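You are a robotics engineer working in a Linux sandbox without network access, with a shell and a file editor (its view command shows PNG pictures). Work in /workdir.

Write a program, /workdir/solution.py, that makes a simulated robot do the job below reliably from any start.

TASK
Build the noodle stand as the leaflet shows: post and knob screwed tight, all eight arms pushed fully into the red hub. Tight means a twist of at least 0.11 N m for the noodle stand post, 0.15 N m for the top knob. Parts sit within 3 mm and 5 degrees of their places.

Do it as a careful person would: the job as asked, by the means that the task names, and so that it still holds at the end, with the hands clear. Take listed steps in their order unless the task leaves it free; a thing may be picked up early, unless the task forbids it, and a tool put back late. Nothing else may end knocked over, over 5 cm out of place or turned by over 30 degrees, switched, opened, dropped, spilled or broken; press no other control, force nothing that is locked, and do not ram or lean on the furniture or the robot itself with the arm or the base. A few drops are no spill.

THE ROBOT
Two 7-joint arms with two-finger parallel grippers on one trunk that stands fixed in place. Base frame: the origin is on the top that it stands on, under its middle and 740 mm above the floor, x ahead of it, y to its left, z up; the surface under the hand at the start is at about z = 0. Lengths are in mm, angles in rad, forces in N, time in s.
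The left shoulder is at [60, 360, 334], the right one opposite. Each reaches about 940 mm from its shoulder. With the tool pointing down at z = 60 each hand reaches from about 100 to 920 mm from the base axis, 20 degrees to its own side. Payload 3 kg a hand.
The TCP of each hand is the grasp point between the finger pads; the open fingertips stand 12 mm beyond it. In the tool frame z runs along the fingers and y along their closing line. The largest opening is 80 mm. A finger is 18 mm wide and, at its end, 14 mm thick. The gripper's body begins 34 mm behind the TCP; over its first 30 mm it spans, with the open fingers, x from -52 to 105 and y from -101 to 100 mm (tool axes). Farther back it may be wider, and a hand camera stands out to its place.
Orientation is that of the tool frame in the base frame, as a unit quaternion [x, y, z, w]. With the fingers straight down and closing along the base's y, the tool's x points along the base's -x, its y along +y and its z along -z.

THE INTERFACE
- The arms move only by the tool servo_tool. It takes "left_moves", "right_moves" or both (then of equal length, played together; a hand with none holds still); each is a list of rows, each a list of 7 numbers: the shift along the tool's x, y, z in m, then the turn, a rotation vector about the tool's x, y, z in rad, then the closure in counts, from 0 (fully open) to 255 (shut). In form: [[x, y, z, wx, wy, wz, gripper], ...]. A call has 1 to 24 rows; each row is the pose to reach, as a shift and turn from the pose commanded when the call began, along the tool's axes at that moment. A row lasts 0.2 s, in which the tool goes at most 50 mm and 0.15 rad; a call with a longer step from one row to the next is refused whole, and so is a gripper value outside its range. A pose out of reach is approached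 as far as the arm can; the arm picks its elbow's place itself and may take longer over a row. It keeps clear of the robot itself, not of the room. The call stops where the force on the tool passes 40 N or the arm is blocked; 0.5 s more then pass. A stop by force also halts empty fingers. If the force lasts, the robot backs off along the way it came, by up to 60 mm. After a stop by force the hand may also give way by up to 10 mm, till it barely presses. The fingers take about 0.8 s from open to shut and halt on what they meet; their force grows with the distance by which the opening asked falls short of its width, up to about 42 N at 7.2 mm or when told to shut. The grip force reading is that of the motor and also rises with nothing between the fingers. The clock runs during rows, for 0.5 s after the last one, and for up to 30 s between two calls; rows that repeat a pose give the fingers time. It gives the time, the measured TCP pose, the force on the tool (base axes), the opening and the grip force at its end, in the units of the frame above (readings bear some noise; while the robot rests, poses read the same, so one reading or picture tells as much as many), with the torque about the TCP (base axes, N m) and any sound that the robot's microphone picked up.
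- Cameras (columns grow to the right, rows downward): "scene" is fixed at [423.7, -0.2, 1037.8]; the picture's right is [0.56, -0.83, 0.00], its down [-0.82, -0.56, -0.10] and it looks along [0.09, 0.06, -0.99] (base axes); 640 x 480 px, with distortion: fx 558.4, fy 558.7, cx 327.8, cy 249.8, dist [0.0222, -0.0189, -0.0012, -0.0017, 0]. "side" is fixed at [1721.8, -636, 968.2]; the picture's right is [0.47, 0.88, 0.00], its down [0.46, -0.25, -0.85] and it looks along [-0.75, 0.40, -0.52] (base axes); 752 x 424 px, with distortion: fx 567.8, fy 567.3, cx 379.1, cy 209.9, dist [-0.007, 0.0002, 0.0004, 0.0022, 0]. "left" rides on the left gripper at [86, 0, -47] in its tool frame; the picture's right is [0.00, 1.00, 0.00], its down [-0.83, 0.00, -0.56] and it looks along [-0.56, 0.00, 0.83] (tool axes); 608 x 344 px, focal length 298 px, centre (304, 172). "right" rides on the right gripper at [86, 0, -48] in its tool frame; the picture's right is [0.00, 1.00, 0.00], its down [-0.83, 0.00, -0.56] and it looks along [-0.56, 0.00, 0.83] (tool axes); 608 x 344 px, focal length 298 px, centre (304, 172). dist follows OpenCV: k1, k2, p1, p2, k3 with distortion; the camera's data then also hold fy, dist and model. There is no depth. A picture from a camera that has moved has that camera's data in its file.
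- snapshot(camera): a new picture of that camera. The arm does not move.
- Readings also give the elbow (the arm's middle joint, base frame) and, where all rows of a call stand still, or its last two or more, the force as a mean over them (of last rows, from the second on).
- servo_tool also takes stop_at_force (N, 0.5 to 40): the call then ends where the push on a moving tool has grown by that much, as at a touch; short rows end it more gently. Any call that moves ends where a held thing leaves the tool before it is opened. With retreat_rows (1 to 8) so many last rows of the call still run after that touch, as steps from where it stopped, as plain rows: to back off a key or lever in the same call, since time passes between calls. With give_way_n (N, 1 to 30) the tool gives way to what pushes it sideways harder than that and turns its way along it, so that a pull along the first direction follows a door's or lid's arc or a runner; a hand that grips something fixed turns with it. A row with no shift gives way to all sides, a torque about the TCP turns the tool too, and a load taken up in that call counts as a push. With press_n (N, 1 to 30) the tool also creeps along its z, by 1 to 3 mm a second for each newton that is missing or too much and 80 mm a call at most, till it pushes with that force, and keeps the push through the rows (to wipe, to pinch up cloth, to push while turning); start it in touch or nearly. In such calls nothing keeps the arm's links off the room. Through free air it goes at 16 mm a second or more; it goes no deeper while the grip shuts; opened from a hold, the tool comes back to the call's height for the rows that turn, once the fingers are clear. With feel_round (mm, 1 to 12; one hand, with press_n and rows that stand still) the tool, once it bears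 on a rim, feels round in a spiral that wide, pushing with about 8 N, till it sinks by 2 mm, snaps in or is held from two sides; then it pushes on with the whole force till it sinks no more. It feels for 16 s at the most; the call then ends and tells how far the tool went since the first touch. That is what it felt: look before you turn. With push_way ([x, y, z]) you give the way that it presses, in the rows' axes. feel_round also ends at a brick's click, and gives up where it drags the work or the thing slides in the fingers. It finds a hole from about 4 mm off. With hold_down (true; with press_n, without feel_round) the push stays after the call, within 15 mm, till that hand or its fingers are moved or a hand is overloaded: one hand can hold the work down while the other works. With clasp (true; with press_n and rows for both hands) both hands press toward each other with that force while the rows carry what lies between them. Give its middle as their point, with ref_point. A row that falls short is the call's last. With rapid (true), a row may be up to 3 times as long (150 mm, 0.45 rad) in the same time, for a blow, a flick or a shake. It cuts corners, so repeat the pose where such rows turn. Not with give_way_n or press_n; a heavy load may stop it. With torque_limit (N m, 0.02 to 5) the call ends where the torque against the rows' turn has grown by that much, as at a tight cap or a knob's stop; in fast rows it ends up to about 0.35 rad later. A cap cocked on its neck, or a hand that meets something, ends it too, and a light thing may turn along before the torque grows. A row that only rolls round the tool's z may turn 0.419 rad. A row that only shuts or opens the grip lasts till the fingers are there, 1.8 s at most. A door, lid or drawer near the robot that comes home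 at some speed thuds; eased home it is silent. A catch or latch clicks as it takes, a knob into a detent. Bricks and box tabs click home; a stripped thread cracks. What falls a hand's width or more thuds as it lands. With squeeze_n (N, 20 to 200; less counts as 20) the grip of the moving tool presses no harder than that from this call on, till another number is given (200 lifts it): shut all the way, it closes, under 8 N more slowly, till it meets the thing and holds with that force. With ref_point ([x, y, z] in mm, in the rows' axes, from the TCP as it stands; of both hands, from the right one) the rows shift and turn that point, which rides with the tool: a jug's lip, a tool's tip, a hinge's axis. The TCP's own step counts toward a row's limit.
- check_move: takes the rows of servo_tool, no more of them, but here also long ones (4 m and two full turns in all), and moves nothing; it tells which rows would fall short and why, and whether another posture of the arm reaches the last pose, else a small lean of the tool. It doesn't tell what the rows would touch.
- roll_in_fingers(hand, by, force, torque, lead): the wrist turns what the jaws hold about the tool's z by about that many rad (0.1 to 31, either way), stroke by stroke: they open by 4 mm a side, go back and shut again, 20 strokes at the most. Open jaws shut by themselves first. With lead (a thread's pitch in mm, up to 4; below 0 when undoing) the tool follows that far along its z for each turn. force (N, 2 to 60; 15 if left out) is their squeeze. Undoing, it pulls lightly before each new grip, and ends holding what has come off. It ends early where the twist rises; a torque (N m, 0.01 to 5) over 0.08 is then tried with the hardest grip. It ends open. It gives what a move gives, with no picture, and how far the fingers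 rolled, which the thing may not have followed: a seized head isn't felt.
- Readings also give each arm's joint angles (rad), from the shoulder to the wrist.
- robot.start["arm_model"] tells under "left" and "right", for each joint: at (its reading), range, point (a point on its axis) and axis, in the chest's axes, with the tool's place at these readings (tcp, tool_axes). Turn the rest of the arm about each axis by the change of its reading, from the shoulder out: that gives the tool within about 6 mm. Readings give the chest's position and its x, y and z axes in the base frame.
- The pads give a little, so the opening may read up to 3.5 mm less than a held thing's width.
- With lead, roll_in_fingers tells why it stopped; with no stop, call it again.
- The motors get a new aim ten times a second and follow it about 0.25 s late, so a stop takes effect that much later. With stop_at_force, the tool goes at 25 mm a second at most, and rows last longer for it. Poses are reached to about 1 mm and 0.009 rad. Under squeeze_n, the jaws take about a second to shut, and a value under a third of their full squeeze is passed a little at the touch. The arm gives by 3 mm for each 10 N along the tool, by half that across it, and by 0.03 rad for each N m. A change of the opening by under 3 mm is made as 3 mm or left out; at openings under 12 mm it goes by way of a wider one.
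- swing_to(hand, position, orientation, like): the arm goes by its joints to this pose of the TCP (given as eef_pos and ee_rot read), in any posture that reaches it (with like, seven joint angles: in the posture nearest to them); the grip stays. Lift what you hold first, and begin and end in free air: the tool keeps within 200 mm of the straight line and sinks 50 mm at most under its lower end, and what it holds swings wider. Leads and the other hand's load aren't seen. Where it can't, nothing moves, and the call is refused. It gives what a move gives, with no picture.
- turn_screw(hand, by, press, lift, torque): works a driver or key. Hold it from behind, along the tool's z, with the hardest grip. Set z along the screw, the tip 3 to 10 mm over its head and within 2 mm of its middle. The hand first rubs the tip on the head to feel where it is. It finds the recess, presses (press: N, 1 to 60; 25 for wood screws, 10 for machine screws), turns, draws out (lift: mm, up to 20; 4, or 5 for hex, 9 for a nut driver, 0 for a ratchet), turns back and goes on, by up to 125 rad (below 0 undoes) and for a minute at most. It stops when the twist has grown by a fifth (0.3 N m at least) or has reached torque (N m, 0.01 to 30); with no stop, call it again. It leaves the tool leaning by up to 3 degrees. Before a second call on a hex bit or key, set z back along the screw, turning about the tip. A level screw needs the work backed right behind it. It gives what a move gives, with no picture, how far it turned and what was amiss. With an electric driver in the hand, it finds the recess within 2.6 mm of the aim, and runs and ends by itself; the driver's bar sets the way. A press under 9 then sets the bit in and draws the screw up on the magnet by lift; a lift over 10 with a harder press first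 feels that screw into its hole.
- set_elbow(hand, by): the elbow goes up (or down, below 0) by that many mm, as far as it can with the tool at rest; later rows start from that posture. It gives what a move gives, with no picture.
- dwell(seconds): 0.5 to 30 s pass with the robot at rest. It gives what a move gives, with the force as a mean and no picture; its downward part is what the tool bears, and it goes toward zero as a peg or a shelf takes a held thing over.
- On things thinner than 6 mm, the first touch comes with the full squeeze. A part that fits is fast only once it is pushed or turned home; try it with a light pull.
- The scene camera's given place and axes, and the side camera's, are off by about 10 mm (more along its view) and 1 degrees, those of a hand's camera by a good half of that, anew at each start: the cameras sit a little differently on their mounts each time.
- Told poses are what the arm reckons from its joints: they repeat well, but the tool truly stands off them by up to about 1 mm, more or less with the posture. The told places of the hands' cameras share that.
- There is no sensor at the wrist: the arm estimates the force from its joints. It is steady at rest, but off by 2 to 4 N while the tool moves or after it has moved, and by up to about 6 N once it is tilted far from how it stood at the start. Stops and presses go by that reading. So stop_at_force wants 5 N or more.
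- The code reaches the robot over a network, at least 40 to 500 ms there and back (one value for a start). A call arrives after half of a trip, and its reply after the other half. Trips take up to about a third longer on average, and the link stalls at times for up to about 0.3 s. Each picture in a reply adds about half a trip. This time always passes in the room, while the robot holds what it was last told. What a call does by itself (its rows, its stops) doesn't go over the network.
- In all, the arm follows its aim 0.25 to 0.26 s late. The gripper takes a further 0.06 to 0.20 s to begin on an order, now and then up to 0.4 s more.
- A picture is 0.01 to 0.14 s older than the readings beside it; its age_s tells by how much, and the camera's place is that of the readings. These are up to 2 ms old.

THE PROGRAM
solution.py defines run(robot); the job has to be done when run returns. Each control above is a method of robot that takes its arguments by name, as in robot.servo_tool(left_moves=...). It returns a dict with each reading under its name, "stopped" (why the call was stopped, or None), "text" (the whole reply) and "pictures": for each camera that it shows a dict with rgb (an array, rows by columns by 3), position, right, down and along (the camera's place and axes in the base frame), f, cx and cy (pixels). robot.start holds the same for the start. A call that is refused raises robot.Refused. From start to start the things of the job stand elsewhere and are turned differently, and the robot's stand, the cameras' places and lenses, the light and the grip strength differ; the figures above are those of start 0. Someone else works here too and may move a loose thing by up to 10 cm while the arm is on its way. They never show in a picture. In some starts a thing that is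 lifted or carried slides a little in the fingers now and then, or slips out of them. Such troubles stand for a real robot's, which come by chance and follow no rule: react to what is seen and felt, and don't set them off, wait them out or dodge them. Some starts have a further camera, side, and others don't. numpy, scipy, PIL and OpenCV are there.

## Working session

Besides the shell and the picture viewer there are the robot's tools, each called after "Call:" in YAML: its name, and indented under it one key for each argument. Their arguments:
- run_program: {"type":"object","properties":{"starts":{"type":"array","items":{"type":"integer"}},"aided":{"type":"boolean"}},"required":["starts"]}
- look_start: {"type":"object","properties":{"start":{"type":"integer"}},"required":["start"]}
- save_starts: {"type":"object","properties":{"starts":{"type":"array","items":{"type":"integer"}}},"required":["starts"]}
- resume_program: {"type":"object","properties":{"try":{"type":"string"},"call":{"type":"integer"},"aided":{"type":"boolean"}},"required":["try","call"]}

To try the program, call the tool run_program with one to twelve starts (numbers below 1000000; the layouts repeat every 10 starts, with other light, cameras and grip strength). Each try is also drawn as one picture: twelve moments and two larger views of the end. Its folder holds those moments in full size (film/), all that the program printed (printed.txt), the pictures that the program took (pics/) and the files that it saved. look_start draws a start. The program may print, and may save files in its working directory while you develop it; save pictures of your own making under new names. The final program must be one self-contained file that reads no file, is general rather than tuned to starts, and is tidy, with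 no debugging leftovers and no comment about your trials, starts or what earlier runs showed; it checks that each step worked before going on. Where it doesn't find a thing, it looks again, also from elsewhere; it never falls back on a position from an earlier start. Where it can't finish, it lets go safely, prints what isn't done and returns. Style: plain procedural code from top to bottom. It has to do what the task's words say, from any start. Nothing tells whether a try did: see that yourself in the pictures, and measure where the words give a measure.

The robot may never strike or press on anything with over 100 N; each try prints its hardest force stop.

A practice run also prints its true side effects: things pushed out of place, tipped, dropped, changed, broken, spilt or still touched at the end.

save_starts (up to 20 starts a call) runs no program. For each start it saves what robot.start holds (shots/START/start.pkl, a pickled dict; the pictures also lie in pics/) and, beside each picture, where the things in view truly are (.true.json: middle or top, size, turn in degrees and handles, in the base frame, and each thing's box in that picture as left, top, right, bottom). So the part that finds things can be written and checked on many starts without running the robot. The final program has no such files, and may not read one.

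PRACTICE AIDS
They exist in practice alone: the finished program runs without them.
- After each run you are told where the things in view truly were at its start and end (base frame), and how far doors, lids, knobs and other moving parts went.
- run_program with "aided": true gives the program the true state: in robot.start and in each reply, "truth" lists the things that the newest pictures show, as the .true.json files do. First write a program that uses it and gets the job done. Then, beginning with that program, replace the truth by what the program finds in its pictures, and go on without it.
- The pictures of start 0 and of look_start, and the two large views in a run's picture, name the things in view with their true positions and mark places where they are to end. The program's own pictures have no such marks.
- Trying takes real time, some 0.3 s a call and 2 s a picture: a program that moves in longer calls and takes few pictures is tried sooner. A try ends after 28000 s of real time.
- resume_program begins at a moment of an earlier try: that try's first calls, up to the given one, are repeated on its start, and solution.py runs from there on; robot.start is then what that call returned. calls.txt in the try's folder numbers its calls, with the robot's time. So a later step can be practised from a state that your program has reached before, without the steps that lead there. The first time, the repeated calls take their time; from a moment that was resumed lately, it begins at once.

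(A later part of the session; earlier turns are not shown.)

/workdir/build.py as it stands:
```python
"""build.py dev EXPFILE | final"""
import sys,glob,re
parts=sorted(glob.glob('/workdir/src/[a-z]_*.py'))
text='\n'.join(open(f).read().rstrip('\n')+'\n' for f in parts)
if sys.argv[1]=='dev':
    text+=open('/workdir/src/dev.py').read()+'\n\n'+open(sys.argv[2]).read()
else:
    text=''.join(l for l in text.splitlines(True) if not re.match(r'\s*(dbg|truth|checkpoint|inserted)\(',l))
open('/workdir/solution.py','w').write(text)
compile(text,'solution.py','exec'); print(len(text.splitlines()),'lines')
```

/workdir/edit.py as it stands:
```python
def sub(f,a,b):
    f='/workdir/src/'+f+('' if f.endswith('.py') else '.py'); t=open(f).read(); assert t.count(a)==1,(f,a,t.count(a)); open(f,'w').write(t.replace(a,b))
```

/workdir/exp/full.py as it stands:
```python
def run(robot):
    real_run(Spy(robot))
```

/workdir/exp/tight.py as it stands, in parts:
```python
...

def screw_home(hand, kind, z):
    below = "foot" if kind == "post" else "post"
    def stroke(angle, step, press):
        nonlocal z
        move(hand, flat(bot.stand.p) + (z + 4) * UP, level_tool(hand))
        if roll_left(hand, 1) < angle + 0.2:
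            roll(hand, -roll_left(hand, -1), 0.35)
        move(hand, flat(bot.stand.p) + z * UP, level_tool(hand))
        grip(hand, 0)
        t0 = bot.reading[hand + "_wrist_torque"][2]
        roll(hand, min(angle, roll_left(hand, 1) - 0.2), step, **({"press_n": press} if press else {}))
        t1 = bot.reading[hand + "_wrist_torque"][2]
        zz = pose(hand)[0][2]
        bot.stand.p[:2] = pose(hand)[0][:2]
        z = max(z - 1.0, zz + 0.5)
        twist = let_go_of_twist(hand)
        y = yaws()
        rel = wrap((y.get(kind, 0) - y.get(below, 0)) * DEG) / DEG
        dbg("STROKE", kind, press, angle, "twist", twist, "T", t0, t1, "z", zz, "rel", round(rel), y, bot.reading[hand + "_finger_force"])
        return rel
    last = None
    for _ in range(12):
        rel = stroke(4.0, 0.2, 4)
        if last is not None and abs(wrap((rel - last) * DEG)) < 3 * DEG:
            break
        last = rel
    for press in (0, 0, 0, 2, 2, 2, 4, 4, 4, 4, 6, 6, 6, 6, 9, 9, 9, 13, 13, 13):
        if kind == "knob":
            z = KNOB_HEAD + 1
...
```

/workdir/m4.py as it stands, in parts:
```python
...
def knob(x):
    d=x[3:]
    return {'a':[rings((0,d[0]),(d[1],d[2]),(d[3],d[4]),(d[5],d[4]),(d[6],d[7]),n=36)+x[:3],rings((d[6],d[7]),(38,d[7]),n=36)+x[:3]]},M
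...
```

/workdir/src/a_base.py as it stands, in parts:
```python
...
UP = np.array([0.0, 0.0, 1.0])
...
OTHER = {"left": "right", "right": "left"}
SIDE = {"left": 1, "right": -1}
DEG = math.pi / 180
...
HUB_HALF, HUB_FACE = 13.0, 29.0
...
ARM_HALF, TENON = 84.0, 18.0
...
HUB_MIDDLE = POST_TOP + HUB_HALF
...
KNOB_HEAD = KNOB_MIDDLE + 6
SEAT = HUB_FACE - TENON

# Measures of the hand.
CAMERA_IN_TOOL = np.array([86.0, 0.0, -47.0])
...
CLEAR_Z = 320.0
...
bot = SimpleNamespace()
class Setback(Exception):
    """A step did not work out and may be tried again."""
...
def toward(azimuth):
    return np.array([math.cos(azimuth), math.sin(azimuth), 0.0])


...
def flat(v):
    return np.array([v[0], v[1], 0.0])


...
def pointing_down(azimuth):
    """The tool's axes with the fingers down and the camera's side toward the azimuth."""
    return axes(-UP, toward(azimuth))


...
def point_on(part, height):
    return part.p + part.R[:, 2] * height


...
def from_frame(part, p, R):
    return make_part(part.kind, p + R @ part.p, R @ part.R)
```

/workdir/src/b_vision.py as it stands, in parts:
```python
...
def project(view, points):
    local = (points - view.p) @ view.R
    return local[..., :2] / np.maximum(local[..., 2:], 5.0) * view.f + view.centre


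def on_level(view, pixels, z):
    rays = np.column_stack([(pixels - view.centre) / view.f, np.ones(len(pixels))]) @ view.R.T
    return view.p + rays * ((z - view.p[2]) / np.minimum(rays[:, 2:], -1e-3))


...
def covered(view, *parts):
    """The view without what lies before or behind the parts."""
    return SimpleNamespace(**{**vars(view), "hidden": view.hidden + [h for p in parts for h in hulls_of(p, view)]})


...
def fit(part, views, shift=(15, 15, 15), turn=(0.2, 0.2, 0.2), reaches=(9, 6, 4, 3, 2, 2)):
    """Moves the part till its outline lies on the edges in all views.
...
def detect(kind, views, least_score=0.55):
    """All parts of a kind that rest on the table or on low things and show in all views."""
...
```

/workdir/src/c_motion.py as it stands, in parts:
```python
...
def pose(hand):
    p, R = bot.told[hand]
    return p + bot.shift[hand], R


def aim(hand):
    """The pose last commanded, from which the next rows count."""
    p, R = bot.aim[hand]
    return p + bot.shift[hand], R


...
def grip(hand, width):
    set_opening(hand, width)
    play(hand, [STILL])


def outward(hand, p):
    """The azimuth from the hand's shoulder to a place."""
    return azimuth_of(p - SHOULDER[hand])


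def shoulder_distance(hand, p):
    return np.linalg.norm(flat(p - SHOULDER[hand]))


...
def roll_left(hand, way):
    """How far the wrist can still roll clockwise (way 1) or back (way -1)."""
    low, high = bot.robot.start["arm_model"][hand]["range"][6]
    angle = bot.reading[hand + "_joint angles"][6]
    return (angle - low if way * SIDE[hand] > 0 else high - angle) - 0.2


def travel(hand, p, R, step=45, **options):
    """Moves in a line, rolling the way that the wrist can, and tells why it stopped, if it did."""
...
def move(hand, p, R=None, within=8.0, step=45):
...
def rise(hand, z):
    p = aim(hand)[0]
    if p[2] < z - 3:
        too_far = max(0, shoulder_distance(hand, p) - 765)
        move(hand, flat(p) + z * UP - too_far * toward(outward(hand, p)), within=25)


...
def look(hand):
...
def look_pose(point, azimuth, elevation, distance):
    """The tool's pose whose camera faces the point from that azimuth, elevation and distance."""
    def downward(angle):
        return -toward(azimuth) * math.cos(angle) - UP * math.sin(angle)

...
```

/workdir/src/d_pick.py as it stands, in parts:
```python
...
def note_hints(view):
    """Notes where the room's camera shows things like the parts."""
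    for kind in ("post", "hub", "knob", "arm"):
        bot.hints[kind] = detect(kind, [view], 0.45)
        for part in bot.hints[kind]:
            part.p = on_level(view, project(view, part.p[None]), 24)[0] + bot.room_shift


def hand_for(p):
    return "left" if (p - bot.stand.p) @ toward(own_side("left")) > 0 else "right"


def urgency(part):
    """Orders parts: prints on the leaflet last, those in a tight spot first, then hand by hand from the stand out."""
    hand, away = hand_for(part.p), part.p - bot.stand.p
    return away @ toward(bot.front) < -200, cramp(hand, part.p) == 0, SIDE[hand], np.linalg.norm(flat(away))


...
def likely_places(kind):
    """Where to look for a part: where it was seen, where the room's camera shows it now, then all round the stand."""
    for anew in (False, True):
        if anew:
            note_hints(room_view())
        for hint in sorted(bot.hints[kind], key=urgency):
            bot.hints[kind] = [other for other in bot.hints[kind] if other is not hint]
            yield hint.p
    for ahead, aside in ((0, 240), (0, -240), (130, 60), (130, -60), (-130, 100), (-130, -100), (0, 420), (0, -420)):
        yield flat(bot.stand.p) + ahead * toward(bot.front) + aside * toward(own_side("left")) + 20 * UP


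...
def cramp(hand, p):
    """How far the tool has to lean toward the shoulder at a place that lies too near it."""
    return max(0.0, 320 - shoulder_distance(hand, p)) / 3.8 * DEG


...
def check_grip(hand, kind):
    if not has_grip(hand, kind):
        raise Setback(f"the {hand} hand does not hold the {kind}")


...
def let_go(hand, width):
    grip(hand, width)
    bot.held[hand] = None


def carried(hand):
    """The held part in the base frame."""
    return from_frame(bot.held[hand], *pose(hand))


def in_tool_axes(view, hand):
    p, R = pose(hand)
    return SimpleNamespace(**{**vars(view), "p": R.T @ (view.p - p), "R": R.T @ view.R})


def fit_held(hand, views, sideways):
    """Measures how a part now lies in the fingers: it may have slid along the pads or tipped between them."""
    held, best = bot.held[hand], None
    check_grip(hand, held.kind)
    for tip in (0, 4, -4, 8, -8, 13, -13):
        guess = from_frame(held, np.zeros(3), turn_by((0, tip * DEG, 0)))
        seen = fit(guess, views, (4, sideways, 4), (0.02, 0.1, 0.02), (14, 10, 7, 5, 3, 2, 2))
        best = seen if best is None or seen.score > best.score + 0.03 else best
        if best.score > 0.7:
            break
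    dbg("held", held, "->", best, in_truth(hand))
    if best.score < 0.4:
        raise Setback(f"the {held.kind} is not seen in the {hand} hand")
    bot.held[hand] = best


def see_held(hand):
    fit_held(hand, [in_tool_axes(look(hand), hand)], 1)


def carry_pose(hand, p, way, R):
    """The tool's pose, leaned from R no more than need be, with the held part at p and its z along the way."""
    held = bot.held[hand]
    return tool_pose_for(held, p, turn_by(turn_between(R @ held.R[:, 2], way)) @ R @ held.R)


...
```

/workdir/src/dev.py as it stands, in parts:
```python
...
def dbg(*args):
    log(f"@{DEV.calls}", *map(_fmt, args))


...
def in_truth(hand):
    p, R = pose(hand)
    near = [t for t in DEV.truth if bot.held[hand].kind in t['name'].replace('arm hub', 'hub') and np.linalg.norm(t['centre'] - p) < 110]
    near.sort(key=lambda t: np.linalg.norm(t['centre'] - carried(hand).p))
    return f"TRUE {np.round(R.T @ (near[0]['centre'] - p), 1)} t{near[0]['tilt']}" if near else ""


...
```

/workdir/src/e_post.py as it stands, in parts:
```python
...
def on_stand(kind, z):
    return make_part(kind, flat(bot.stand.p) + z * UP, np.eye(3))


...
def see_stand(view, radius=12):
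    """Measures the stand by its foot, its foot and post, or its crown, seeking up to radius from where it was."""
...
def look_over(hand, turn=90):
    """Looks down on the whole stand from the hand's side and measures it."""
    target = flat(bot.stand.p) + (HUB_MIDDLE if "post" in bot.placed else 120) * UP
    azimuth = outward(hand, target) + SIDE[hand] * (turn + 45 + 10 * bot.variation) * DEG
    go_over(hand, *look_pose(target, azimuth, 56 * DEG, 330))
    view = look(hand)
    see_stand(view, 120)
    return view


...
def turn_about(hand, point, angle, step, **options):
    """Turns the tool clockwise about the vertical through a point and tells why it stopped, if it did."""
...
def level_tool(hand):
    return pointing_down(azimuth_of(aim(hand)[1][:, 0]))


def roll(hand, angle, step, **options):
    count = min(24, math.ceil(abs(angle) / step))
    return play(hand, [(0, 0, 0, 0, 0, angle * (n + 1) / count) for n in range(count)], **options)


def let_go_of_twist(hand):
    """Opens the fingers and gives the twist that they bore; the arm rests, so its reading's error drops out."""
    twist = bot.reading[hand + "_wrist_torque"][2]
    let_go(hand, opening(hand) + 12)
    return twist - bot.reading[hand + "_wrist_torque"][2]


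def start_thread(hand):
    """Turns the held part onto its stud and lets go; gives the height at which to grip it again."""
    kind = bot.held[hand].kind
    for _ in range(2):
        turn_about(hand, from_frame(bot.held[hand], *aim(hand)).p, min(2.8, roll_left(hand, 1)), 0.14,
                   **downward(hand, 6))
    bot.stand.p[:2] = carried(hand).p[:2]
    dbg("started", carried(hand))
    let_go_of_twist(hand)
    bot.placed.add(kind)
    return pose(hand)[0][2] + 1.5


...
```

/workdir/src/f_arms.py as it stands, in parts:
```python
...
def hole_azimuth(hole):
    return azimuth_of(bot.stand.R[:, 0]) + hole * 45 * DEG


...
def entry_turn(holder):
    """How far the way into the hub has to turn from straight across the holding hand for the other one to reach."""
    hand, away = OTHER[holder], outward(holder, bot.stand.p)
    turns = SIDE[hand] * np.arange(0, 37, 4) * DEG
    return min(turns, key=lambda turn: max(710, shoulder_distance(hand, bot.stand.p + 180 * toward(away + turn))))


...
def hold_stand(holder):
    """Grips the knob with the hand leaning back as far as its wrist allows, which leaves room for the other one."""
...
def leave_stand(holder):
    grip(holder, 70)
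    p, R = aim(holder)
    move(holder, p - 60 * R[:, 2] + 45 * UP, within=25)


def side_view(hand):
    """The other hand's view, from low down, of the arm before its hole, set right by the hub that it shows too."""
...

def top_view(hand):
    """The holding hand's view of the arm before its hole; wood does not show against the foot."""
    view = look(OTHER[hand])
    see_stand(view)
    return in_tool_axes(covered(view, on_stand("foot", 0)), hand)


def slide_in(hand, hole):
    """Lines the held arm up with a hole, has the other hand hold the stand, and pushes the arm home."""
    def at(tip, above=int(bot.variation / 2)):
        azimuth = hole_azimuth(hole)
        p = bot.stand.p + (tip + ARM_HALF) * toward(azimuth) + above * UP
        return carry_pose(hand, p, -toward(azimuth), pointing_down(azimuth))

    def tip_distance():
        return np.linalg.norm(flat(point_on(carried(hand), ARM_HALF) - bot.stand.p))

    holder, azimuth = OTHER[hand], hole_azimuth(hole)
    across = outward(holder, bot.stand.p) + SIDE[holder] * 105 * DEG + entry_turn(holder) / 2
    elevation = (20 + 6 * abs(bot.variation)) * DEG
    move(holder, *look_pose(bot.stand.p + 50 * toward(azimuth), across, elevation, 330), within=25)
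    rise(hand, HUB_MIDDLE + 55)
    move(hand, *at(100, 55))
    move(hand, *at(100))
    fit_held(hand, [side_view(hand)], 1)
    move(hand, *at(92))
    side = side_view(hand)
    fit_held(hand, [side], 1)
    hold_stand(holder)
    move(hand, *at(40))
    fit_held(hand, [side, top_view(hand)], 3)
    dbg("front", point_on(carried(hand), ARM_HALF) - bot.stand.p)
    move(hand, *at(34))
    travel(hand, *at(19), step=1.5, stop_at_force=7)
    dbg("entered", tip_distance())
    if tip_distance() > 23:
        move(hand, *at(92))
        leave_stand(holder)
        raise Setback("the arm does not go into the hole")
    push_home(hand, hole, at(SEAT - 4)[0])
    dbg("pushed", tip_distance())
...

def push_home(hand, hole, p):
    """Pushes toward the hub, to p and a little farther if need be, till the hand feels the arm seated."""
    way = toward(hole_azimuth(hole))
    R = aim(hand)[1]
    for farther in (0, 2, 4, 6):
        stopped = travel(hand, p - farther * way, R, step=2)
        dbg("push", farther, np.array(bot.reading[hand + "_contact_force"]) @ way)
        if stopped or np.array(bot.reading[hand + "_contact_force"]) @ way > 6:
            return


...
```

```bash
cd /workdir && cp -r src src_bak4 && python3 - <<'E'
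from edit import sub
# tightening
sub('a_base','''SEAT = HUB_FACE - TENON
''','''SEAT = HUB_FACE - TENON
TIGHT = {"post": 0.11, "knob": 0.15}
''')
sub('e_post','''def start_thread(hand):
    """Turns the held part onto its stud and lets go; gives the height at which to grip it again."""
    kind = bot.held[hand].kind
    for _ in range(2):
        turn_about(hand, from_frame(bot.held[hand], *aim(hand)).p, min(2.8, roll_left(hand, 1)), 0.14,
                   **downward(hand, 6))''','''def pad_press(hand):
    """A push that the pads pass on without sliding down what they turn."""
    return float(np.clip(0.15 * bot.reading[hand + "_finger_force"], 3, 6))


def start_thread(hand):
    """Turns the held part onto its stud and lets go; gives the height at which to grip it again."""
    kind = bot.held[hand].kind
    for _ in range(2):
        turn_about(hand, from_frame(bot.held[hand], *aim(hand)).p, min(2.8, roll_left(hand, 1)), 0.14,
                   **downward(hand, 6 if kind == "post" else pad_press(hand)))''')
sub('e_post','''def screw_home(hand, kind, z):
    """Turns a part, stroke by stroke with the open hand round it, till it bears a tight thread's twist."""
    twist = 0.0
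    for _ in range(18):
        near = twist > 0.08
        move(hand, flat(bot.stand.p) + (z + 4) * UP, level_tool(hand))
        roll(hand, -min(1.2 if near else 6, roll_left(hand, -1)), 0.35)
        move(hand, flat(bot.stand.p) + z * UP, level_tool(hand))
        grip(hand, 0)
        check_grip(hand, kind)
        if near or roll(hand, roll_left(hand, 1) - 0.3, 0.2, press_n=9, torque_limit=0.4):
            roll(hand, 0.2, 0.02, press_n=13)
        bot.stand.p[:2] = pose(hand)[0][:2]
        z = max(z - 1.0, pose(hand)[0][2] + 0.5)
        twist = let_go_of_twist(hand)
        dbg("twist", twist)
        if twist > 0.21:
            rise(hand, CLEAR_Z)
            return
    raise Setback(f"the {kind} does not get tight")
''','''def screw_home(hand, kind, z, lowest):
    """Turns a part, stroke by stroke, till it bears a tight thread's twist by more than the readings scatter.

    A push keeps the foot from turning along. The palm gives it on the post's stud, the pads on the knob.
    """
    twists = []
    for _ in range(22):
        move(hand, flat(bot.stand.p) + (z + 4) * UP, level_tool(hand))
        roll(hand, -min(1.2 if twists else 6, roll_left(hand, -1)), 0.35)
        move(hand, flat(bot.stand.p) + z * UP, level_tool(hand))
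        grip(hand, 0)
        check_grip(hand, kind)
        first, last = (9, 13 + 2 * len(twists)) if kind == "post" else (pad_press(hand),) * 2
        if twists or roll(hand, roll_left(hand, 1) - 0.3, 0.2, press_n=first, torque_limit=0.4):
            roll(hand, 0.2, 0.02, press_n=last)
        z = max(lowest, z - 1.0, pose(hand)[0][2] + 0.5)
        twist = let_go_of_twist(hand)
        twists = twists[-3:] + [twist] if twist > 0.07 else []
        dbg("twist", twist, z, first)
        if twists and np.mean(twists) > TIGHT[kind] + 0.07 / math.sqrt(len(twists)):
            rise(hand, CLEAR_Z)
            return
    raise Setback(f"the {kind} does not get tight")
''')
sub('e_post','screw_home(hand, kind, z)\n    error','screw_home(hand, kind, z, grip_z + 1.5)\n    error')
sub('e_post','''    azimuth = outward(hand, target) + SIDE[hand] * (turn + 45''','''    turn = max(turn, (shoulder_distance(hand, target) - 600) / 2)
    azimuth = outward(hand, target) + SIDE[hand] * (turn + 45''')
# hints
sub('d_pick','''        bot.hints[kind] = detect(kind, [view], 0.45)
        for part in bot.hints[kind]:
            part.p = on_level(view, project(view, part.p[None]), 24)[0] + bot.room_shift
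''','''        places = [on_level(view, project(view, part.p[None]), 24)[0] + bot.room_shift
                  for part in detect(kind, [view], 0.45)]
        bot.hints[kind] = [p for p in places if (p - bot.home) @ toward(bot.front) > -260]
''')
sub('d_pick','''    """Notes where the room's camera shows things like the parts."""''','''    """Notes where the room's camera shows things like the parts; far behind the foot there are only prints."""''')
sub('d_pick','''def urgency(part):
    """Orders parts: prints on the leaflet last, those in a tight spot first, then hand by hand from the stand out."""
    hand, away = hand_for(part.p), part.p - bot.stand.p
    return away @ toward(bot.front) < -200, cramp(hand, part.p) == 0, SIDE[hand], np.linalg.norm(flat(away))
''','''def is_doubtful(p):
    """Whether what seems a part may be a print on the leaflet or a piece of the stand."""
    return (p - bot.home) @ toward(bot.front) < -195 or np.linalg.norm(flat(p - bot.stand.p)) < 95


def urgency(p):
    """Orders places: doubtful ones last, tight spots first, then hand by hand from the stand outward."""
    hand = hand_for(p)
    return is_doubtful(p), cramp(hand, p) == 0, SIDE[hand], np.linalg.norm(flat(p - bot.stand.p))
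''')
sub('d_pick','''        for hint in sorted(bot.hints[kind], key=urgency):
            bot.hints[kind] = [other for other in bot.hints[kind] if other is not hint]
            yield hint.p
''','''        bot.hints[kind].sort(key=urgency)
        while bot.hints[kind] and (anew or not is_doubtful(bot.hints[kind][0])):
            yield bot.hints[kind].pop(0)
''')
# side view and tipping
sub('d_pick','''def fit_held(hand, views, sideways):
    """Measures how a part now lies in the fingers: it may have slid along the pads or tipped between them."""
    held, best''','''def held_pose(hand, views, sideways):
    """Measures how a part now lies in the fingers: it may have slid along the pads or tipped between them."""
    held, best''')
sub('d_pick','''    dbg("held", held, "->", best, in_truth(hand))
    if best.score < 0.4:
        raise Setback(f"the {held.kind} is not seen in the {hand} hand")
    bot.held[hand] = best
''','''    dbg("held", held, "->", best, in_truth(hand))
    return best


def fit_held(hand, views, sideways):
    held = held_pose(hand, views, sideways)
    if held.score < 0.4:
        raise Setback(f"the {held.kind} is not seen in the {hand} hand")
    bot.held[hand] = held
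''')
t=open('src/f_arms.py').read()
a=t.index('def top_view'); b=t.index('def push_home')
t=t[:a]+'''def top_view(hand):
    """The holding hand's view of the arm before its hole; wood does not show against the foot."""
    view = look(OTHER[hand])
    see_stand(view)
    return in_tool_axes(covered(view, on_stand("foot", 0)), hand)


def has_tipped(hand):
    """Whether the arm has tipped in the fingers so far that it would pass under the hub; it looks thinner then."""
    held = bot.held[hand]
    seen = fit(held, [top_view(hand)], (1, 3, 0.3), (0.02, 0.2, 0.02), (7, 5, 3, 2, 2))
    dbg("droop", point_on(seen, ARM_HALF)[2] - point_on(held, ARM_HALF)[2], seen.score)
    return abs(point_on(seen, ARM_HALF)[2] - point_on(held, ARM_HALF)[2]) > 11


def before_hole(hand, hole, tip, above=0):
    """The tool's pose with the held arm in line with the hole and its tip that far from the hub's middle."""
    azimuth = hole_azimuth(hole)
    p = bot.stand.p + (tip + ARM_HALF) * toward(azimuth) + (above + int(bot.variation / 2)) * UP
    return carry_pose(hand, p, -toward(azimuth), pointing_down(azimuth))


def line_up(hand, hole):
    """Brings the arm before its hole while the other hand watches from the side, and gives that hand's view.

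    The lower the view, the better it tells the arm's height, unless things of the colour of wood lie behind it.
    """
    holder = OTHER[hand]
    target = bot.stand.p + 50 * toward(hole_azimuth(hole))
    across = outward(holder, bot.stand.p) + SIDE[holder] * 105 * DEG + entry_turn(holder) / 2
    for elevation, least_score in ((20, 0.62), (34, 0.58), (27, 0.45)):
        move(holder, *look_pose(target, across, (elevation + 2 * bot.variation) * DEG, 330), within=25)
        if elevation == 20:
            rise(hand, HUB_MIDDLE + 55)
            move(hand, *before_hole(hand, hole, 100, 55))
        for tip in (100, 92):
            move(hand, *before_hole(hand, hole, tip))
            view = side_view(hand)
            held = held_pose(hand, [view], 1)
            if held.score < least_score:
                break
            bot.held[hand] = held
        else:
            return view
    raise Setback("the arm is not seen from the side")


def slide_in(hand, hole):
    """Lines the held arm up with a hole, has the other hand hold the stand, and pushes the arm home."""
    def tip_distance():
        return np.linalg.norm(flat(point_on(carried(hand), ARM_HALF) - bot.stand.p))

    side = line_up(hand, hole)
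    hold_stand(OTHER[hand])
    move(hand, *before_hole(hand, hole, 40))
    fit_held(hand, [side, top_view(hand)], 3)
    dbg("front", point_on(carried(hand), ARM_HALF) - bot.stand.p)
    move(hand, *before_hole(hand, hole, 34))
    travel(hand, *before_hole(hand, hole, 19), step=1.5, stop_at_force=7)
    dbg("entered", tip_distance())
    if tip_distance() > 23 or has_tipped(hand):
        move(hand, *before_hole(hand, hole, 92))
        leave_stand(OTHER[hand])
        raise Setback("the arm does not go into the hole")
    push_home(hand, hole, before_hole(hand, hole, SEAT - 4)[0])
    dbg("pushed", tip_distance())
    let_go(hand, 40)


'''+t[b:]
open('src/f_arms.py','w').write(t)
E
python3 build.py dev exp/full.py
```

```text
1665 lines
```

Call:
run_program:
  starts: [30,32,34,40,41,46]
  aided: true

```text
start 30: the program ran to its end; ended at 1255 s after 832 calls; force stops 0; side effects: none; picture: runs/045_start30/film.png
truly, at the start (base frame, mm): noodle stand foot middle [434.0, -7.0, 20.0], turned 112.0 degrees; arm hub middle [242.0, 79.0, 22.0], turned 135.0 degrees; drying arm middle [695.0, -112.0, 23.0], turned 48.0 degrees; drying arm middle [666.0, -143.0, 23.0], turned 48.0 degrees; drying arm middle [638.0, -174.0, 23.0], turned 48.0 degrees; drying arm middle [610.0, -205.0, 23.0], turned 48.0 degrees; drying arm middle [332.0, 263.0, 23.0], turned -135.0 degrees; drying arm middle [302.0, 233.0, 23.0], turned -135.0 degrees; drying arm middle [273.0, 204.0, 23.0], turned -135.0 degrees; drying arm middle [243.0, 174.0, 23.0], turned -135.0 degrees; noodle stand post middle [575.0, -256.0, 30.0], turned 48.0 degrees; top knob middle [166.0, 183.0, 28.0], turned -173.0 degrees; left noodle board middle [626.0, -193.0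, 13.0], turned 138.0 degrees; noodle stand leaflet middle [234.0, -226.0, 133.0], turned 123.0 degrees; right noodle board middle [254.0, 191.0, 11.0], turned 135.0 degrees
truly, at the end (base frame, mm): noodle stand foot middle [433.0, -6.0, 20.0], turned -73.0 degrees; arm hub middle [434.0, -6.0, 199.0], turned 45.0 degrees; drying arm middle [501.0, -73.0, 196.0], turned 35.0 degrees; drying arm middle [367.0, -74.0, 196.0], turned -55.0 degrees; drying arm middle [502.0, 61.0, 196.0], turned 124.0 degrees; drying arm middle [366.0, 61.0, 196.0], turned -145.0 degrees; drying arm middle [529.0, -6.0, 196.0], turned -79.0 degrees; drying arm middle [435.0, -101.0, 196.0], turned -169.0 degrees; drying arm middle [339.0, -6.0, 196.0], turned 101.0 degrees; drying arm middle [433.0, 89.0, 196.0], turned 11.0 degrees; noodle stand post middle [433.0, -6.0, 126.0], turned 40.0 degrees; top knob middle [433.0, -6.0, 231.0], turned 95.0 degrees; small yellow t-shirt middle [528.0, -574.0, 38.0], its own corners (two of the hem, then the upper outer ends) [[519.0, -566.0, 27.0], [523.0, -589.0, 5.0], [585.0, -548.0, 5.0], [499.0, -661.0, 7.0]], the middle of its top edge [566.0, -622.0, 5.0], 18% lying open; ironing basket middle [536.0, -577.0, 23.0], turned -135.0 degrees
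the stand is built

start 32: the program ran to its end; ended at 1334 s after 859 calls; force stops 0; side effects: none; picture: runs/045_start32/film.png
truly, at the start (base frame, mm): noodle stand foot middle [572.0, -129.0, 20.0], turned 12.0 degrees; arm hub middle [404.0, 126.0, 22.0], turned 178.0 degrees; drying arm middle [627.0, -393.0, 23.0], turned -1.0 degrees; drying arm middle [585.0, -392.0, 23.0], turned -1.0 degrees; drying arm middle [543.0, -391.0, 23.0], turned -1.0 degrees; drying arm middle [501.0, -390.0, 23.0], turned -1.0 degrees; drying arm middle [619.0, 148.0, 23.0], turned -180.0 degrees; drying arm middle [577.0, 148.0, 23.0], turned -180.0 degrees; drying arm middle [535.0, 148.0, 23.0], turned -180.0 degrees; drying arm middle [493.0, 148.0, 23.0], turned -180.0 degrees; noodle stand post middle [440.0, -398.0, 30.0], turned -1.0 degrees; top knob middle [418.0, 270.0, 28.0], turned -94.0 degrees; left noodle board middle [521.0, -395.0, 13.0], turned 89.0 degrees; right noodle board middle [513.0, 152.0, 11.0], turned 90.0 degrees
truly, at the end (base frame, mm): noodle stand foot middle [572.0, -132.0, 20.0], turned 110.0 degrees; arm hub middle [573.0, -132.0, 199.0], turned 11.0 degrees; drying arm middle [590.0, -226.0, 196.0], turned 0.0 degrees; drying arm middle [555.0, -39.0, 196.0], turned 180.0 degrees; drying arm middle [479.0, -151.0, 196.0], turned -90.0 degrees; drying arm middle [666.0, -115.0, 196.0], turned 90.0 degrees; drying arm middle [652.0, -185.0, 196.0], turned 67.0 degrees; drying arm middle [494.0, -79.0, 196.0], turned -113.0 degrees; drying arm middle [520.0, -212.0, 196.0], turned -23.0 degrees; drying arm middle [626.0, -54.0, 196.0], turned 157.0 degrees; noodle stand post middle [572.0, -132.0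, 126.0], turned -37.0 degrees; top knob middle [572.0, -132.0, 231.0], turned -142.0 degrees; left noodle board middle [524.0, -395.0, 13.0], turned 89.0 degrees; small yellow t-shirt middle [167.0, -580.0, 38.0], its own corners (two of the hem, then the upper outer ends) [[166.0, -568.0, 27.0], [153.0, -586.0, 5.0], [226.0, -602.0, 5.0], [85.0, -620.0, 7.0]], the middle of its top edge [160.0, -641.0, 5.0], 18% lying open; ironing basket middle [170.0, -587.0, 23.0], turned 180.0 degrees
setback: the left hand does not hold the knob
the stand is built

start 34: the program ran to its end; ended at 1032 s after 737 calls; force stops 0; side effects: none; picture: runs/045_start34/film.png
truly, at the start (base frame, mm): noodle stand foot middle [488.0, -119.0, 20.0], turned -86.0 degrees; arm hub middle [397.0, 48.0, 22.0], turned -140.0 degrees; drying arm middle [617.0, -361.0, 23.0], turned 5.0 degrees; drying arm middle [576.0, -364.0, 23.0], turned 5.0 degrees; drying arm middle [534.0, -367.0, 23.0], turned 5.0 degrees; drying arm middle [492.0, -371.0, 23.0], turned 5.0 degrees; drying arm middle [621.0, 151.0, 23.0], turned 180.0 degrees; drying arm middle [579.0, 151.0, 23.0], turned 180.0 degrees; drying arm middle [537.0, 151.0, 23.0], turned 180.0 degrees; drying arm middle [495.0, 151.0, 23.0], turned 180.0 degrees; noodle stand post middle [432.0, -385.0, 30.0], turned 5.0 degrees; top knob middle [321.0, 201.0, 19.0], turned 171.0 degrees; left noodle board middle [512.0, -373.0, 13.0], turned 95.0 degrees; right noodle board middle [515.0, 155.0, 11.0], turned 90.0 degrees; noodle stand leaflet middle [226.0, -29.0, 133.0], turned 92.0 degrees
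truly, at the end (base frame, mm): noodle stand foot middle [486.0, -121.0, 20.0], turned -62.0 degrees; arm hub middle [486.0, -121.0, 199.0], turned -14.0 degrees; drying arm middle [579.0, -145.0, 196.0], turned 65.0 degrees; drying arm middle [462.0, -213.0, 196.0], turned -26.0 degrees; drying arm middle [394.0, -98.0, 196.0], turned -115.0 degrees; drying arm middle [510.0, -29.0, 196.0], turned 155.0 degrees; drying arm middle [568.0, -72.0, 196.0], turned 132.0 degrees; drying arm middle [535.0, -203.0, 196.0], turned 42.0 degrees; drying arm middle [404.0, -170.0, 196.0], turned -48.0 degrees; drying arm middle [437.0, -40.0, 196.0], turned -138.0 degrees; noodle stand post middle [486.0, -121.0, 126.0], turned -115.0 degrees; top knob middle [486.0, -121.0, 231.0], turned 156.0 degrees; left noodle board middle [511.0, -373.0, 13.0], turned 94.0 degrees; small yellow t-shirt middle [167.0, -580.0, 38.0], its own corners (two of the hem, then the upper outer ends) [[166.0, -568.0, 27.0], [153.0, -586.0, 5.0], [226.0, -602.0, 5.0], [85.0, -620.0, 7.0]], the middle of its top edge [160.0, -641.0, 5.0], 18% lying open; ironing basket middle [170.0, -587.0, 23.0], turned 180.0 degrees
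the stand is built

start 40: the program ran to its end; ended at 1792 s after 1060 calls; force stops 0; side effects: none; picture: runs/045_start40/film.png
truly, at the start (base frame, mm): noodle stand foot middle [434.0, -7.0, 20.0], turned 112.0 degrees; arm hub middle [242.0, 79.0, 22.0], turned 135.0 degrees; drying arm middle [695.0, -112.0, 23.0], turned 48.0 degrees; drying arm middle [666.0, -143.0, 23.0], turned 48.0 degrees; drying arm middle [638.0, -174.0, 23.0], turned 48.0 degrees; drying arm middle [610.0, -205.0, 23.0], turned 48.0 degrees; drying arm middle [332.0, 263.0, 23.0], turned -135.0 degrees; drying arm middle [302.0, 233.0, 23.0], turned -135.0 degrees; drying arm middle [273.0, 204.0, 23.0], turned -135.0 degrees; drying arm middle [243.0, 174.0, 23.0], turned -135.0 degrees; noodle stand post middle [575.0, -256.0, 30.0], turned 48.0 degrees; top knob middle [166.0, 183.0, 28.0], turned -173.0 degrees; left noodle board middle [626.0, -193.0, 13.0], turned 138.0 degrees; right noodle board middle [254.0, 191.0, 11.0], turned 135.0 degrees; noodle stand leaflet middle [234.0, -226.0, 133.0], turned 123.0 degrees
truly, at the end (base frame, mm): noodle stand foot middle [433.0, -6.0, 20.0], turned 13.0 degrees; arm hub middle [433.0, -6.0, 199.0], turned 136.0 degrees; drying arm middle [502.0, -72.0, 196.0], turned 35.0 degrees; drying arm middle [367.0, -74.0, 196.0], turned -55.0 degrees; drying arm middle [500.0, 63.0, 196.0], turned 125.0 degrees; drying arm middle [365.0, 61.0, 196.0], turned -145.0 degrees; drying arm middle [529.0, -4.0, 196.0], turned -78.0 degrees; drying arm middle [436.0, -101.0, 196.0], turned -168.0 degrees; drying arm middle [431.0, 90.0, 196.0], turned 12.0 degrees; drying arm middle [338.0, -8.0,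 196.0], turned 102.0 degrees; noodle stand post middle [433.0, -6.0, 126.0], turned 126.0 degrees; top knob middle [433.0, -6.0, 231.0], turned 177.0 degrees; small yellow t-shirt middle [528.0, -574.0, 38.0], its own corners (two of the hem, then the upper outer ends) [[519.0, -566.0, 27.0], [523.0, -589.0, 5.0], [585.0, -548.0, 5.0], [499.0, -661.0, 7.0]], the middle of its top edge [566.0, -622.0, 5.0], 18% lying open; ironing basket middle [536.0, -577.0, 23.0], turned -135.0 degrees
setback: the knob does not get tight
setback: the arm does not go into the hole
the stand is built

start 41: the program ran to its end; ended at 1127 s after 686 calls; force stops 0; side effects: none; picture: runs/045_start41/film.png
truly, at the start (base frame, mm): noodle stand foot middle [466.0, 20.0, 20.0], turned -125.0 degrees; arm hub middle [204.0, 63.0, 22.0], turned -148.0 degrees; drying arm middle [694.0, -102.0, 23.0], turned 48.0 degrees; drying arm middle [666.0, -133.0, 23.0], turned 48.0 degrees; drying arm middle [638.0, -164.0, 23.0], turned 48.0 degrees; drying arm middle [610.0, -195.0, 23.0], turned 48.0 degrees; drying arm middle [328.0, 257.0, 23.0], turned -136.0 degrees; drying arm middle [298.0, 227.0, 23.0], turned -136.0 degrees; drying arm middle [268.0, 198.0, 23.0], turned -136.0 degrees; drying arm middle [238.0, 168.0, 23.0], turned -136.0 degrees; noodle stand post middle [576.0, -247.0, 30.0], turned 48.0 degrees; top knob middle [117.0, 148.0, 28.0], turned -59.0 degrees; left noodle board middle [626.0, -183.0, 13.0], turned 138.0 degrees; noodle stand leaflet middle [344.0, -260.0, 133.0], turned 134.0 degrees
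truly, at the end (base frame, mm): noodle stand foot middle [466.0, 20.0, 20.0], turned -170.0 degrees; arm hub middle [465.0, 21.0, 199.0], turned -85.0 degrees; drying arm middle [693.0, -102.0, 23.0], turned 48.0 degrees; drying arm middle [664.0, -135.0, 23.0], turned -132.0 degrees; drying arm middle [637.0, -165.0, 23.0], turned 48.0 degrees; drying arm middle [609.0, -196.0, 23.0], turned 48.0 degrees; drying arm middle [690.0, -157.0, 35.0], turned -179.0 degrees; drying arm middle [392.0, 82.0, 196.0], turned 61.0 degrees; drying arm middle [527.0, 93.0, 196.0], turned -29.0 degrees; drying arm middle [404.0, -52.0, 196.0], turned 150.0 degrees; noodle stand post middle [466.0, 20.0, 126.0], turned -176.0 degrees; top knob middle [466.0, 20.0, 231.0], turned 1.0 degrees; small yellow t-shirt middle [528.0, -574.0, 38.0], its own corners (two of the hem, then the upper outer ends) [[519.0, -566.0, 27.0], [523.0, -589.0, 5.0], [585.0, -548.0, 5.0], [499.0, -661.0, 7.0]], the middle of its top edge [566.0, -622.0, 5.0], 18% lying open; ironing basket middle [536.0, -577.0, 23.0], turned -135.0 degrees; noodle stand leaflet middle [344.0, -260.0, 133.0], turned 134.0 degrees
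setback: the hub is not seen from the side
setback: the hub is not seen from the side
setback: the arm is not seen in the right hand
setback: the hub is not seen from the side
setback: the hub is not seen from the side
setback: the hub is not seen from the side
setback: the hub is not seen from the side
setback: the hub is not seen from the side
setback: the hub is not seen from the side
not done: arms (3 of 8 arms are in)

start 46: the program ran to its end; ended at 1160 s after 753 calls; force stops 0; side effects: none; picture: runs/045_start46/film.png
truly, at the start (base frame, mm): noodle stand foot middle [501.0, -105.0, 20.0], turned -107.0 degrees; arm hub middle [437.0, 129.0, 22.0], turned -88.0 degrees; drying arm middle [620.0, -393.0, 23.0], turned -4.0 degrees; drying arm middle [578.0, -390.0, 23.0], turned -4.0 degrees; drying arm middle [536.0, -387.0, 23.0], turned -4.0 degrees; drying arm middle [494.0, -384.0, 23.0], turned -4.0 degrees; drying arm middle [621.0, 151.0, 23.0], turned 180.0 degrees; drying arm middle [579.0, 151.0, 23.0], turned 180.0 degrees; drying arm middle [537.0, 151.0, 23.0], turned 180.0 degrees; drying arm middle [495.0, 151.0, 23.0], turned 180.0 degrees; noodle stand post middle [433.0, -389.0, 30.0], turned -4.0 degrees; top knob middle [449.0, 223.0, 28.0], turned 4.0 degrees; right noodle board middle [515.0, 155.0, 11.0], turned 90.0 degrees; left noodle board middle [514.0, -389.0, 13.0], turned 86.0 degrees; noodle stand leaflet middle [210.0, -11.0, 133.0], turned 87.0 degrees
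truly, at the end (base frame, mm): noodle stand foot middle [499.0, -103.0, 20.0], turned 105.0 degrees; arm hub middle [498.0, -103.0, 199.0], turned -149.0 degrees; drying arm middle [591.0, -126.0, 196.0], turned 66.0 degrees; drying arm middle [475.0, -195.0, 196.0], turned -25.0 degrees; drying arm middle [406.0, -80.0, 196.0], turned -115.0 degrees; drying arm middle [521.0, -10.0, 196.0], turned 156.0 degrees; drying arm middle [579.0, -53.0, 196.0], turned 132.0 degrees; drying arm middle [548.0, -184.0, 196.0], turned 42.0 degrees; drying arm middle [417.0, -152.0, 196.0], turned -48.0 degrees; drying arm middle [448.0, -22.0, 196.0], turned -138.0 degrees; noodle stand post middle [499.0, -103.0, 126.0], turned 75.0 degrees; top knob middle [499.0, -103.0, 231.0], turned 70.0 degrees; left noodle board middle [513.0, -389.0, 13.0], turned 86.0 degrees; small yellow t-shirt middle [167.0, -580.0, 38.0], its own corners (two of the hem, then the upper outer ends) [[166.0, -568.0, 27.0], [153.0, -586.0, 5.0], [226.0, -602.0, 5.0], [85.0, -620.0, 7.0]], the middle of its top edge [160.0, -641.0, 5.0], 18% lying open; ironing basket middle [170.0, -587.0, 23.0], turned 180.0 degrees
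setback: the views of the foot do not agree
the stand is built
```

```bash
cd /workdir && for r in runs/045*; do echo $r; echo -n " twist: "; grep " twist " $r/log.txt | awk '{printf "%.2f@%.0f ", $3,$4} END {print ""}'; echo -n " droop: "; grep " droop " $r/log.txt | awk '{printf "%.1f ", $3} END {print ""}'; echo -n " side: "; grep " side <" $r/log.txt | sed -e 's/.* s0\(\.[0-9]*\)>.*/\1/' | tr '\n' ' '; echo; grep -o "finger_force.*" $r/log.txt | head -1; done; grep calibrate runs/045_start46/log.txt
```

```text
runs/045_start30
 twist: 0.00@196 -0.04@195 0.25@194 0.02@246 0.09@245 0.01@245 -0.02@244 -0.05@244 -0.18@243 -0.07@242 0.02@241 0.15@242 0.32@241 
 droop: 0.6 2.8 2.1 -0.4 2.9 4.4 2.0 2.5 
 side: .69 .69 .70 .72 .73 .72 .81 .76 .75 .74 .79 .80 .86 .73 .70 .81 .70 .68 .82 .79 .77 .86 .77 .76 
runs/045_start32
 twist: 0.02@196 -0.05@195 -0.01@194 0.12@194 0.27@194 -0.05@245 -0.05@245 -0.07@244 -0.12@243 0.02@242 0.00@241 -0.03@240 -0.02@239 0.17@238 0.14@239 0.12@238 0.18@238 0.01@238 0.16@238 0.19@238 0.17@238 0.18@238 0.14@238 0.11@239 0.24@238 0.16@238 0.22@238 0.19@238 
 droop: 2.8 3.6 1.2 3.5 5.0 7.0 5.2 6.8 
 side: .84 .83 .86 .86 .93 .93 .91 .93 .81 .82 .85 .85 .86 .87 .77 .78 
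runs/045_start34
 twist: -0.04@196 0.04@195 0.18@194 0.27@194 0.07@249 -0.12@248 -0.06@247 -0.02@246 0.06@245 -0.07@244 -0.04@243 0.17@242 0.27@242 
 droop: 2.5 2.2 1.5 1.8 3.4 3.2 4.0 2.8 
 side: .82 .81 .83 .84 .89 .89 .90 .90 .87 .88 .88 .88 .89 .88 .90 .92 
runs/045_start40
 twist: 0.10@195 0.20@194 0.04@194 -0.01@194 0.01@194 0.10@194 0.32@194 -0.04@248 0.05@247 -0.02@246 0.02@245 0.13@245 -0.02@246 0.02@245 0.05@244 0.09@243 0.01@244 0.03@243 0.13@242 0.13@243 0.06@244 -0.04@243 0.00@243 -0.16@243 -0.21@243 -0.02@244 0.13@244 0.16@244 0.13@244 0.06@238 -0.01@238 0.16@238 0.14@240 0.26@241 0.17@241 0.20@242 
 droop: 5.1 1.9 3.2 0.9 -0.3 2.6 1.6 1.7 
 side: .69 .76 .73 .67 .77 .76 .72 .82 .81 .81 .87 .86 .72 .83 .81 .75 .80 .81 .85 .79 .80 .76 .90 .88 .75 .82 .82 
runs/045_start41
 twist: 0.01@196 -0.04@196 0.25@195 0.02@244 -0.03@243 0.00@243 0.04@242 0.04@241 0.08@240 0.02@239 0.36@238 
 droop: 0.9 2.6 -3.6 
 side: .40 .38 .41 .63 .61 .43 .68 .73 .57 .75 .72 .37 .37 .37 .38 .37 .37 
runs/045_start46
 twist: -0.04@196 0.00@195 0.23@194 -0.05@245 0.00@244 0.02@243 -0.06@242 -0.05@241 0.00@240 0.04@239 0.25@238 
 droop: 3.8 4.7 3.1 3.0 10.9 10.6 10.4 10.7 
 side: .93 .73 .73 .92 .92 .92 .91 .90 .90 .89 .90 .90 .88 .89 .88 .93 .91 
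@17 calibrate left [1.76 0.68 4.33] [ 0.18 -0.2   0.13] <foot [501.0, -104.6, -0.8] z[0.0, 0.0, 1.0] s0.01>
@36 calibrate left [2.06 0.54 4.3 ] [ 0.11 -0.26  0.17] <foot [412.5, -73.5, -0.4] z[-0.0, 0.0, 1.0] s0.81>
@51 calibrate right [ 1.96 -0.21  0.75] [-0.2  -0.61 -0.65] <foot [410.5, -72.3, 0.9] z[0.0, -0.0, 1.0] s0.79>
```

```bash
cd /workdir && grep "^@" runs/045_start41/log.txt | grep -v EDGE | awk '/CHECKPOINT 4/{f=1} f' | grep -E "side|SETBACK|held|CHECKP" | cut -c1-190 | head -60
```

```text
@217 CHECKPOINT 4
@235 held <arm [27.8, 0.0, 5.4] z[-0.992, -0.0, -0.13] s0.00> -> <arm [27.9, -0.3, 4.7] z[-0.992, -0.004, -0.126] s0.92> TRUE [28.1  0.3  5.6] t90
@239 held <arm [27.9, -0.3, 4.7] z[-0.992, -0.004, -0.126] s0.92> -> <arm [27.7, -0.4, 6.9] z[-0.995, -0.001, -0.1] s0.92> TRUE [27.5 -0.7  4.1] t90
@252 held <arm [-38.2, 0.0, -0.1] z[-1.0, 0.0, -0.0] s0.00> -> <arm [-36.8, -0.4, -0.9] z[-1.0, 0.011, 0.027] s0.62> TRUE [-37.4  -1.1  -1. ] t89
@273 side <crown [464.8, 19.8, 199.4] yaw-40.2 s0.40> [-0.47 -0.22  0.38]
@273 SETBACK mount_arm the hub is not seen from the side
@293 side <crown [464.9, 19.7, 199.3] yaw-41.6 s0.38> [-0.3  -0.44  0.28]
@293 SETBACK mount_arm the hub is not seen from the side
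@313 side <crown [464.8, 19.8, 199.3] yaw-40.9 s0.41> [-0.63 -0.16  0.34]
@313 held <arm [-36.8, -0.4, -0.9] z[-1.0, 0.011, 0.027] s0.62> -> <arm [-35.7, -0.4, -1.3] z[-0.998, 0.006, 0.057] s0.52> TRUE [-36.8   1.2  -0.7] t88
@316 side <crown [464.6, 19.6, 199.4] yaw-40.9 s0.63> [-0.82 -0.28  0.41]
@316 held <arm [-36.8, -0.4, -0.9] z[-1.0, 0.011, 0.027] s0.62> -> <arm [-35.2, -0.4, -1.0] z[-0.998, 0.009, 0.054] s0.63> TRUE [-36.8   1.2  -0.7] t88
@318 side <crown [464.6, 19.6, 199.4] yaw-40.9 s0.61> [-0.82 -0.29  0.43]
@318 held <arm [-35.2, -0.4, -1.0] z[-0.998, 0.009, 0.054] s0.63> -> <arm [-35.0, -0.4, -0.9] z[-0.998, 0.01, 0.054] s0.66> TRUE [-36.3   0.7  -0.7] t90
@326 held <arm [-35.0, -0.4, -0.9] z[-0.998, 0.01, 0.054] s0.66> -> <arm [-35.2, 0.6, -0.2] z[-0.999, 0.005, 0.049] s0.67> TRUE [-36.5   0.7  -1.6] t90
@337 CHECKPOINT 5
@355 held <arm [28.3, 0.0, 4.3] z[-0.996, 0.0, -0.092] s0.00> -> <arm [28.4, -0.3, 3.4] z[-0.997, -0.002, -0.083] s0.92> TRUE [28.2  0.6  4.2] t90
@359 held <arm [28.4, -0.3, 3.4] z[-0.997, -0.002, -0.083] s0.92> -> <arm [27.8, -0.4, 8.2] z[-0.993, 0.001, -0.115] s0.94> TRUE [28.6 -1.5  6.1] t90
@372 held <arm [-37.3, 0.0, 0.1] z[-1.0, 0.0, 0.001] s0.00> -> <arm [-35.8, -0.4, 2.1] z[-0.997, 0.011, 0.073] s0.46> TRUE [-36.3  -1.3  -0.5] t88
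@393 side <crown [465.5, 19.3, 199.6] yaw-128.3 s0.43> [-0.47 -0.32  0.61]
@393 held <arm [-35.8, -0.4, 2.1] z[-0.997, 0.011, 0.073] s0.46> -> <arm [-35.8, -0.2, -0.8] z[-0.999, 0.007, 0.032] s0.52> TRUE [-36.1   1.2  -0.6] t93
@396 side <crown [465.5, 19.2, 199.4] yaw-128.3 s0.68> [-0.41 -0.51  0.41]
@396 held <arm [-35.8, -0.4, 2.1] z[-0.997, 0.011, 0.073] s0.46> -> <arm [-35.2, -0.2, -0.9] z[-0.999, 0.012, 0.034] s0.69> TRUE [-36.    0.9  -0.8] t93
@398 side <crown [465.5, 19.1, 199.2] yaw-128.3 s0.73> [-0.4  -0.54  0.24]
@398 held <arm [-35.2, -0.2, -0.9] z[-0.999, 0.012, 0.034] s0.69> -> <arm [-34.3, -0.2, -1.1] z[-0.999, 0.012, 0.041] s0.73> TRUE [-35.5   1.6  -0.7] t90
@406 held <arm [-34.3, -0.2, -1.1] z[-0.999, 0.012, 0.041] s0.73> -> <arm [-34.2, 1.0, -0.3] z[-0.999, -0.001, 0.032] s0.75> TRUE [-35.5   1.4  -0.9] t90
@417 CHECKPOINT 6
@435 held <arm [27.7, 0.0, 6.3] z[-0.99, 0.0, -0.138] s0.00> -> <arm [27.9, -0.2, 5.2] z[-0.991, -0.005, -0.131] s0.96> TRUE [28.2  0.1  6. ] t90
@439 held <arm [27.9, -0.2, 5.2] z[-0.991, -0.005, -0.131] s0.96> -> <arm [27.6, -0.3, 7.2] z[-0.994, -0.003, -0.109] s0.92> TRUE [28.1 -0.4  5.7] t90
@452 held <arm [-38.4, 0.0, 0.1] z[-1.0, 0.0, 0.001] s0.00> -> <arm [-36.9, -0.4, -1.0] z[-0.999, 0.011, 0.03] s0.64> TRUE [-37.6  -0.8  -1. ] t89
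@473 side <crown [465.1, 20.8, 199.5] yaw141.3 s0.57> [-0.6  -0.2   0.53]
@473 held <arm [-36.9, -0.4, -1.0] z[-0.999, 0.011, 0.03] s0.64> -> <arm [-35.7, -0.3, -1.5] z[-0.999, 0.008, 0.051] s0.51> TRUE [-36.6   0.5  -1.5] t89
@476 side <crown [465.5, 20.8, 199.3] yaw141.3 s0.75> [-0.21 -0.19  0.33]
@476 held <arm [-36.9, -0.4, -1.0] z[-0.999, 0.011, 0.03] s0.64> -> <arm [-35.9, -0.3, -1.1] z[-0.999, 0.01, 0.051] s0.76> TRUE [-35.9   1.   -1.5] t89
@478 side <crown [465.3, 20.6, 199.1] yaw141.3 s0.72> [-0.37 -0.37  0.09]
@478 held <arm [-35.9, -0.3, -1.1] z[-0.999, 0.01, 0.051] s0.76> -> <arm [-36.0, -0.3, -1.4] z[-0.998, 0.01, 0.055] s0.73> TRUE [-36.7   1.1  -1.1] t90
@486 held <arm [-36.0, -0.3, -1.4] z[-0.998, 0.01, 0.055] s0.73> -> <arm [-35.4, 1.0, -0.4] z[-0.999, 0.004, 0.045] s0.72> TRUE [-36.6   0.8  -1.3] t91
@497 CHECKPOINT 7
@527 held <arm [27.5, 0.0, 1.5] z[-0.999, -0.0, -0.032] s0.00> -> <arm [27.5, -0.2, 0.4] z[-1.0, -0.002, -0.026] s0.93> TRUE [27.5  0.1  0.3] t90
@531 held <arm [27.5, -0.2, 0.4] z[-1.0, -0.002, -0.026] s0.93> -> <arm [27.5, -0.4, 2.5] z[-1.0, -0.001, 0.004] s0.93> TRUE [27.5 -1.2  0.5] t90
@544 held <arm [-38.6, 0.0, 0.7] z[-1.0, 0.0, -0.006] s0.00> -> <arm [-32.7, -0.4, 1.5] z[-0.993, 0.014, 0.118] s0.32> TRUE [-37.5  -1.4   0.2] t89
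@544 SETBACK mount_arm the arm is not seen in the right hand
@573 side <crown [465.2, 20.7, 199.6] yaw50.4 s0.37> [-0.33 -0.24  0.57]
@573 SETBACK mount_arm the hub is not seen from the side
@593 side <crown [465.1, 20.7, 199.7] yaw51.2 s0.37> [-0.42 -0.14  0.68]
@593 SETBACK mount_arm the hub is not seen from the side
@614 side <crown [464.7, 20.5, 199.6] yaw50.0 s0.37> [-0.65 -0.15  0.61]
@614 SETBACK mount_arm the hub is not seen from the side
@634 side <crown [465.1, 20.5, 199.6] yaw50.9 s0.38> [-0.53 -0.06  0.63]
@634 SETBACK mount_arm the hub is not seen from the side
@655 side <crown [464.9, 20.7, 199.6] yaw50.4 s0.37> [-0.61 -0.12  0.63]
@655 SETBACK mount_arm the hub is not seen from the side
@675 side <crown [464.7, 20.7, 199.7] yaw49.7 s0.37> [-0.69 -0.15  0.69]
@675 SETBACK mount_arm the hub is not seen from the side
@686 CHECKPOINT 13
```

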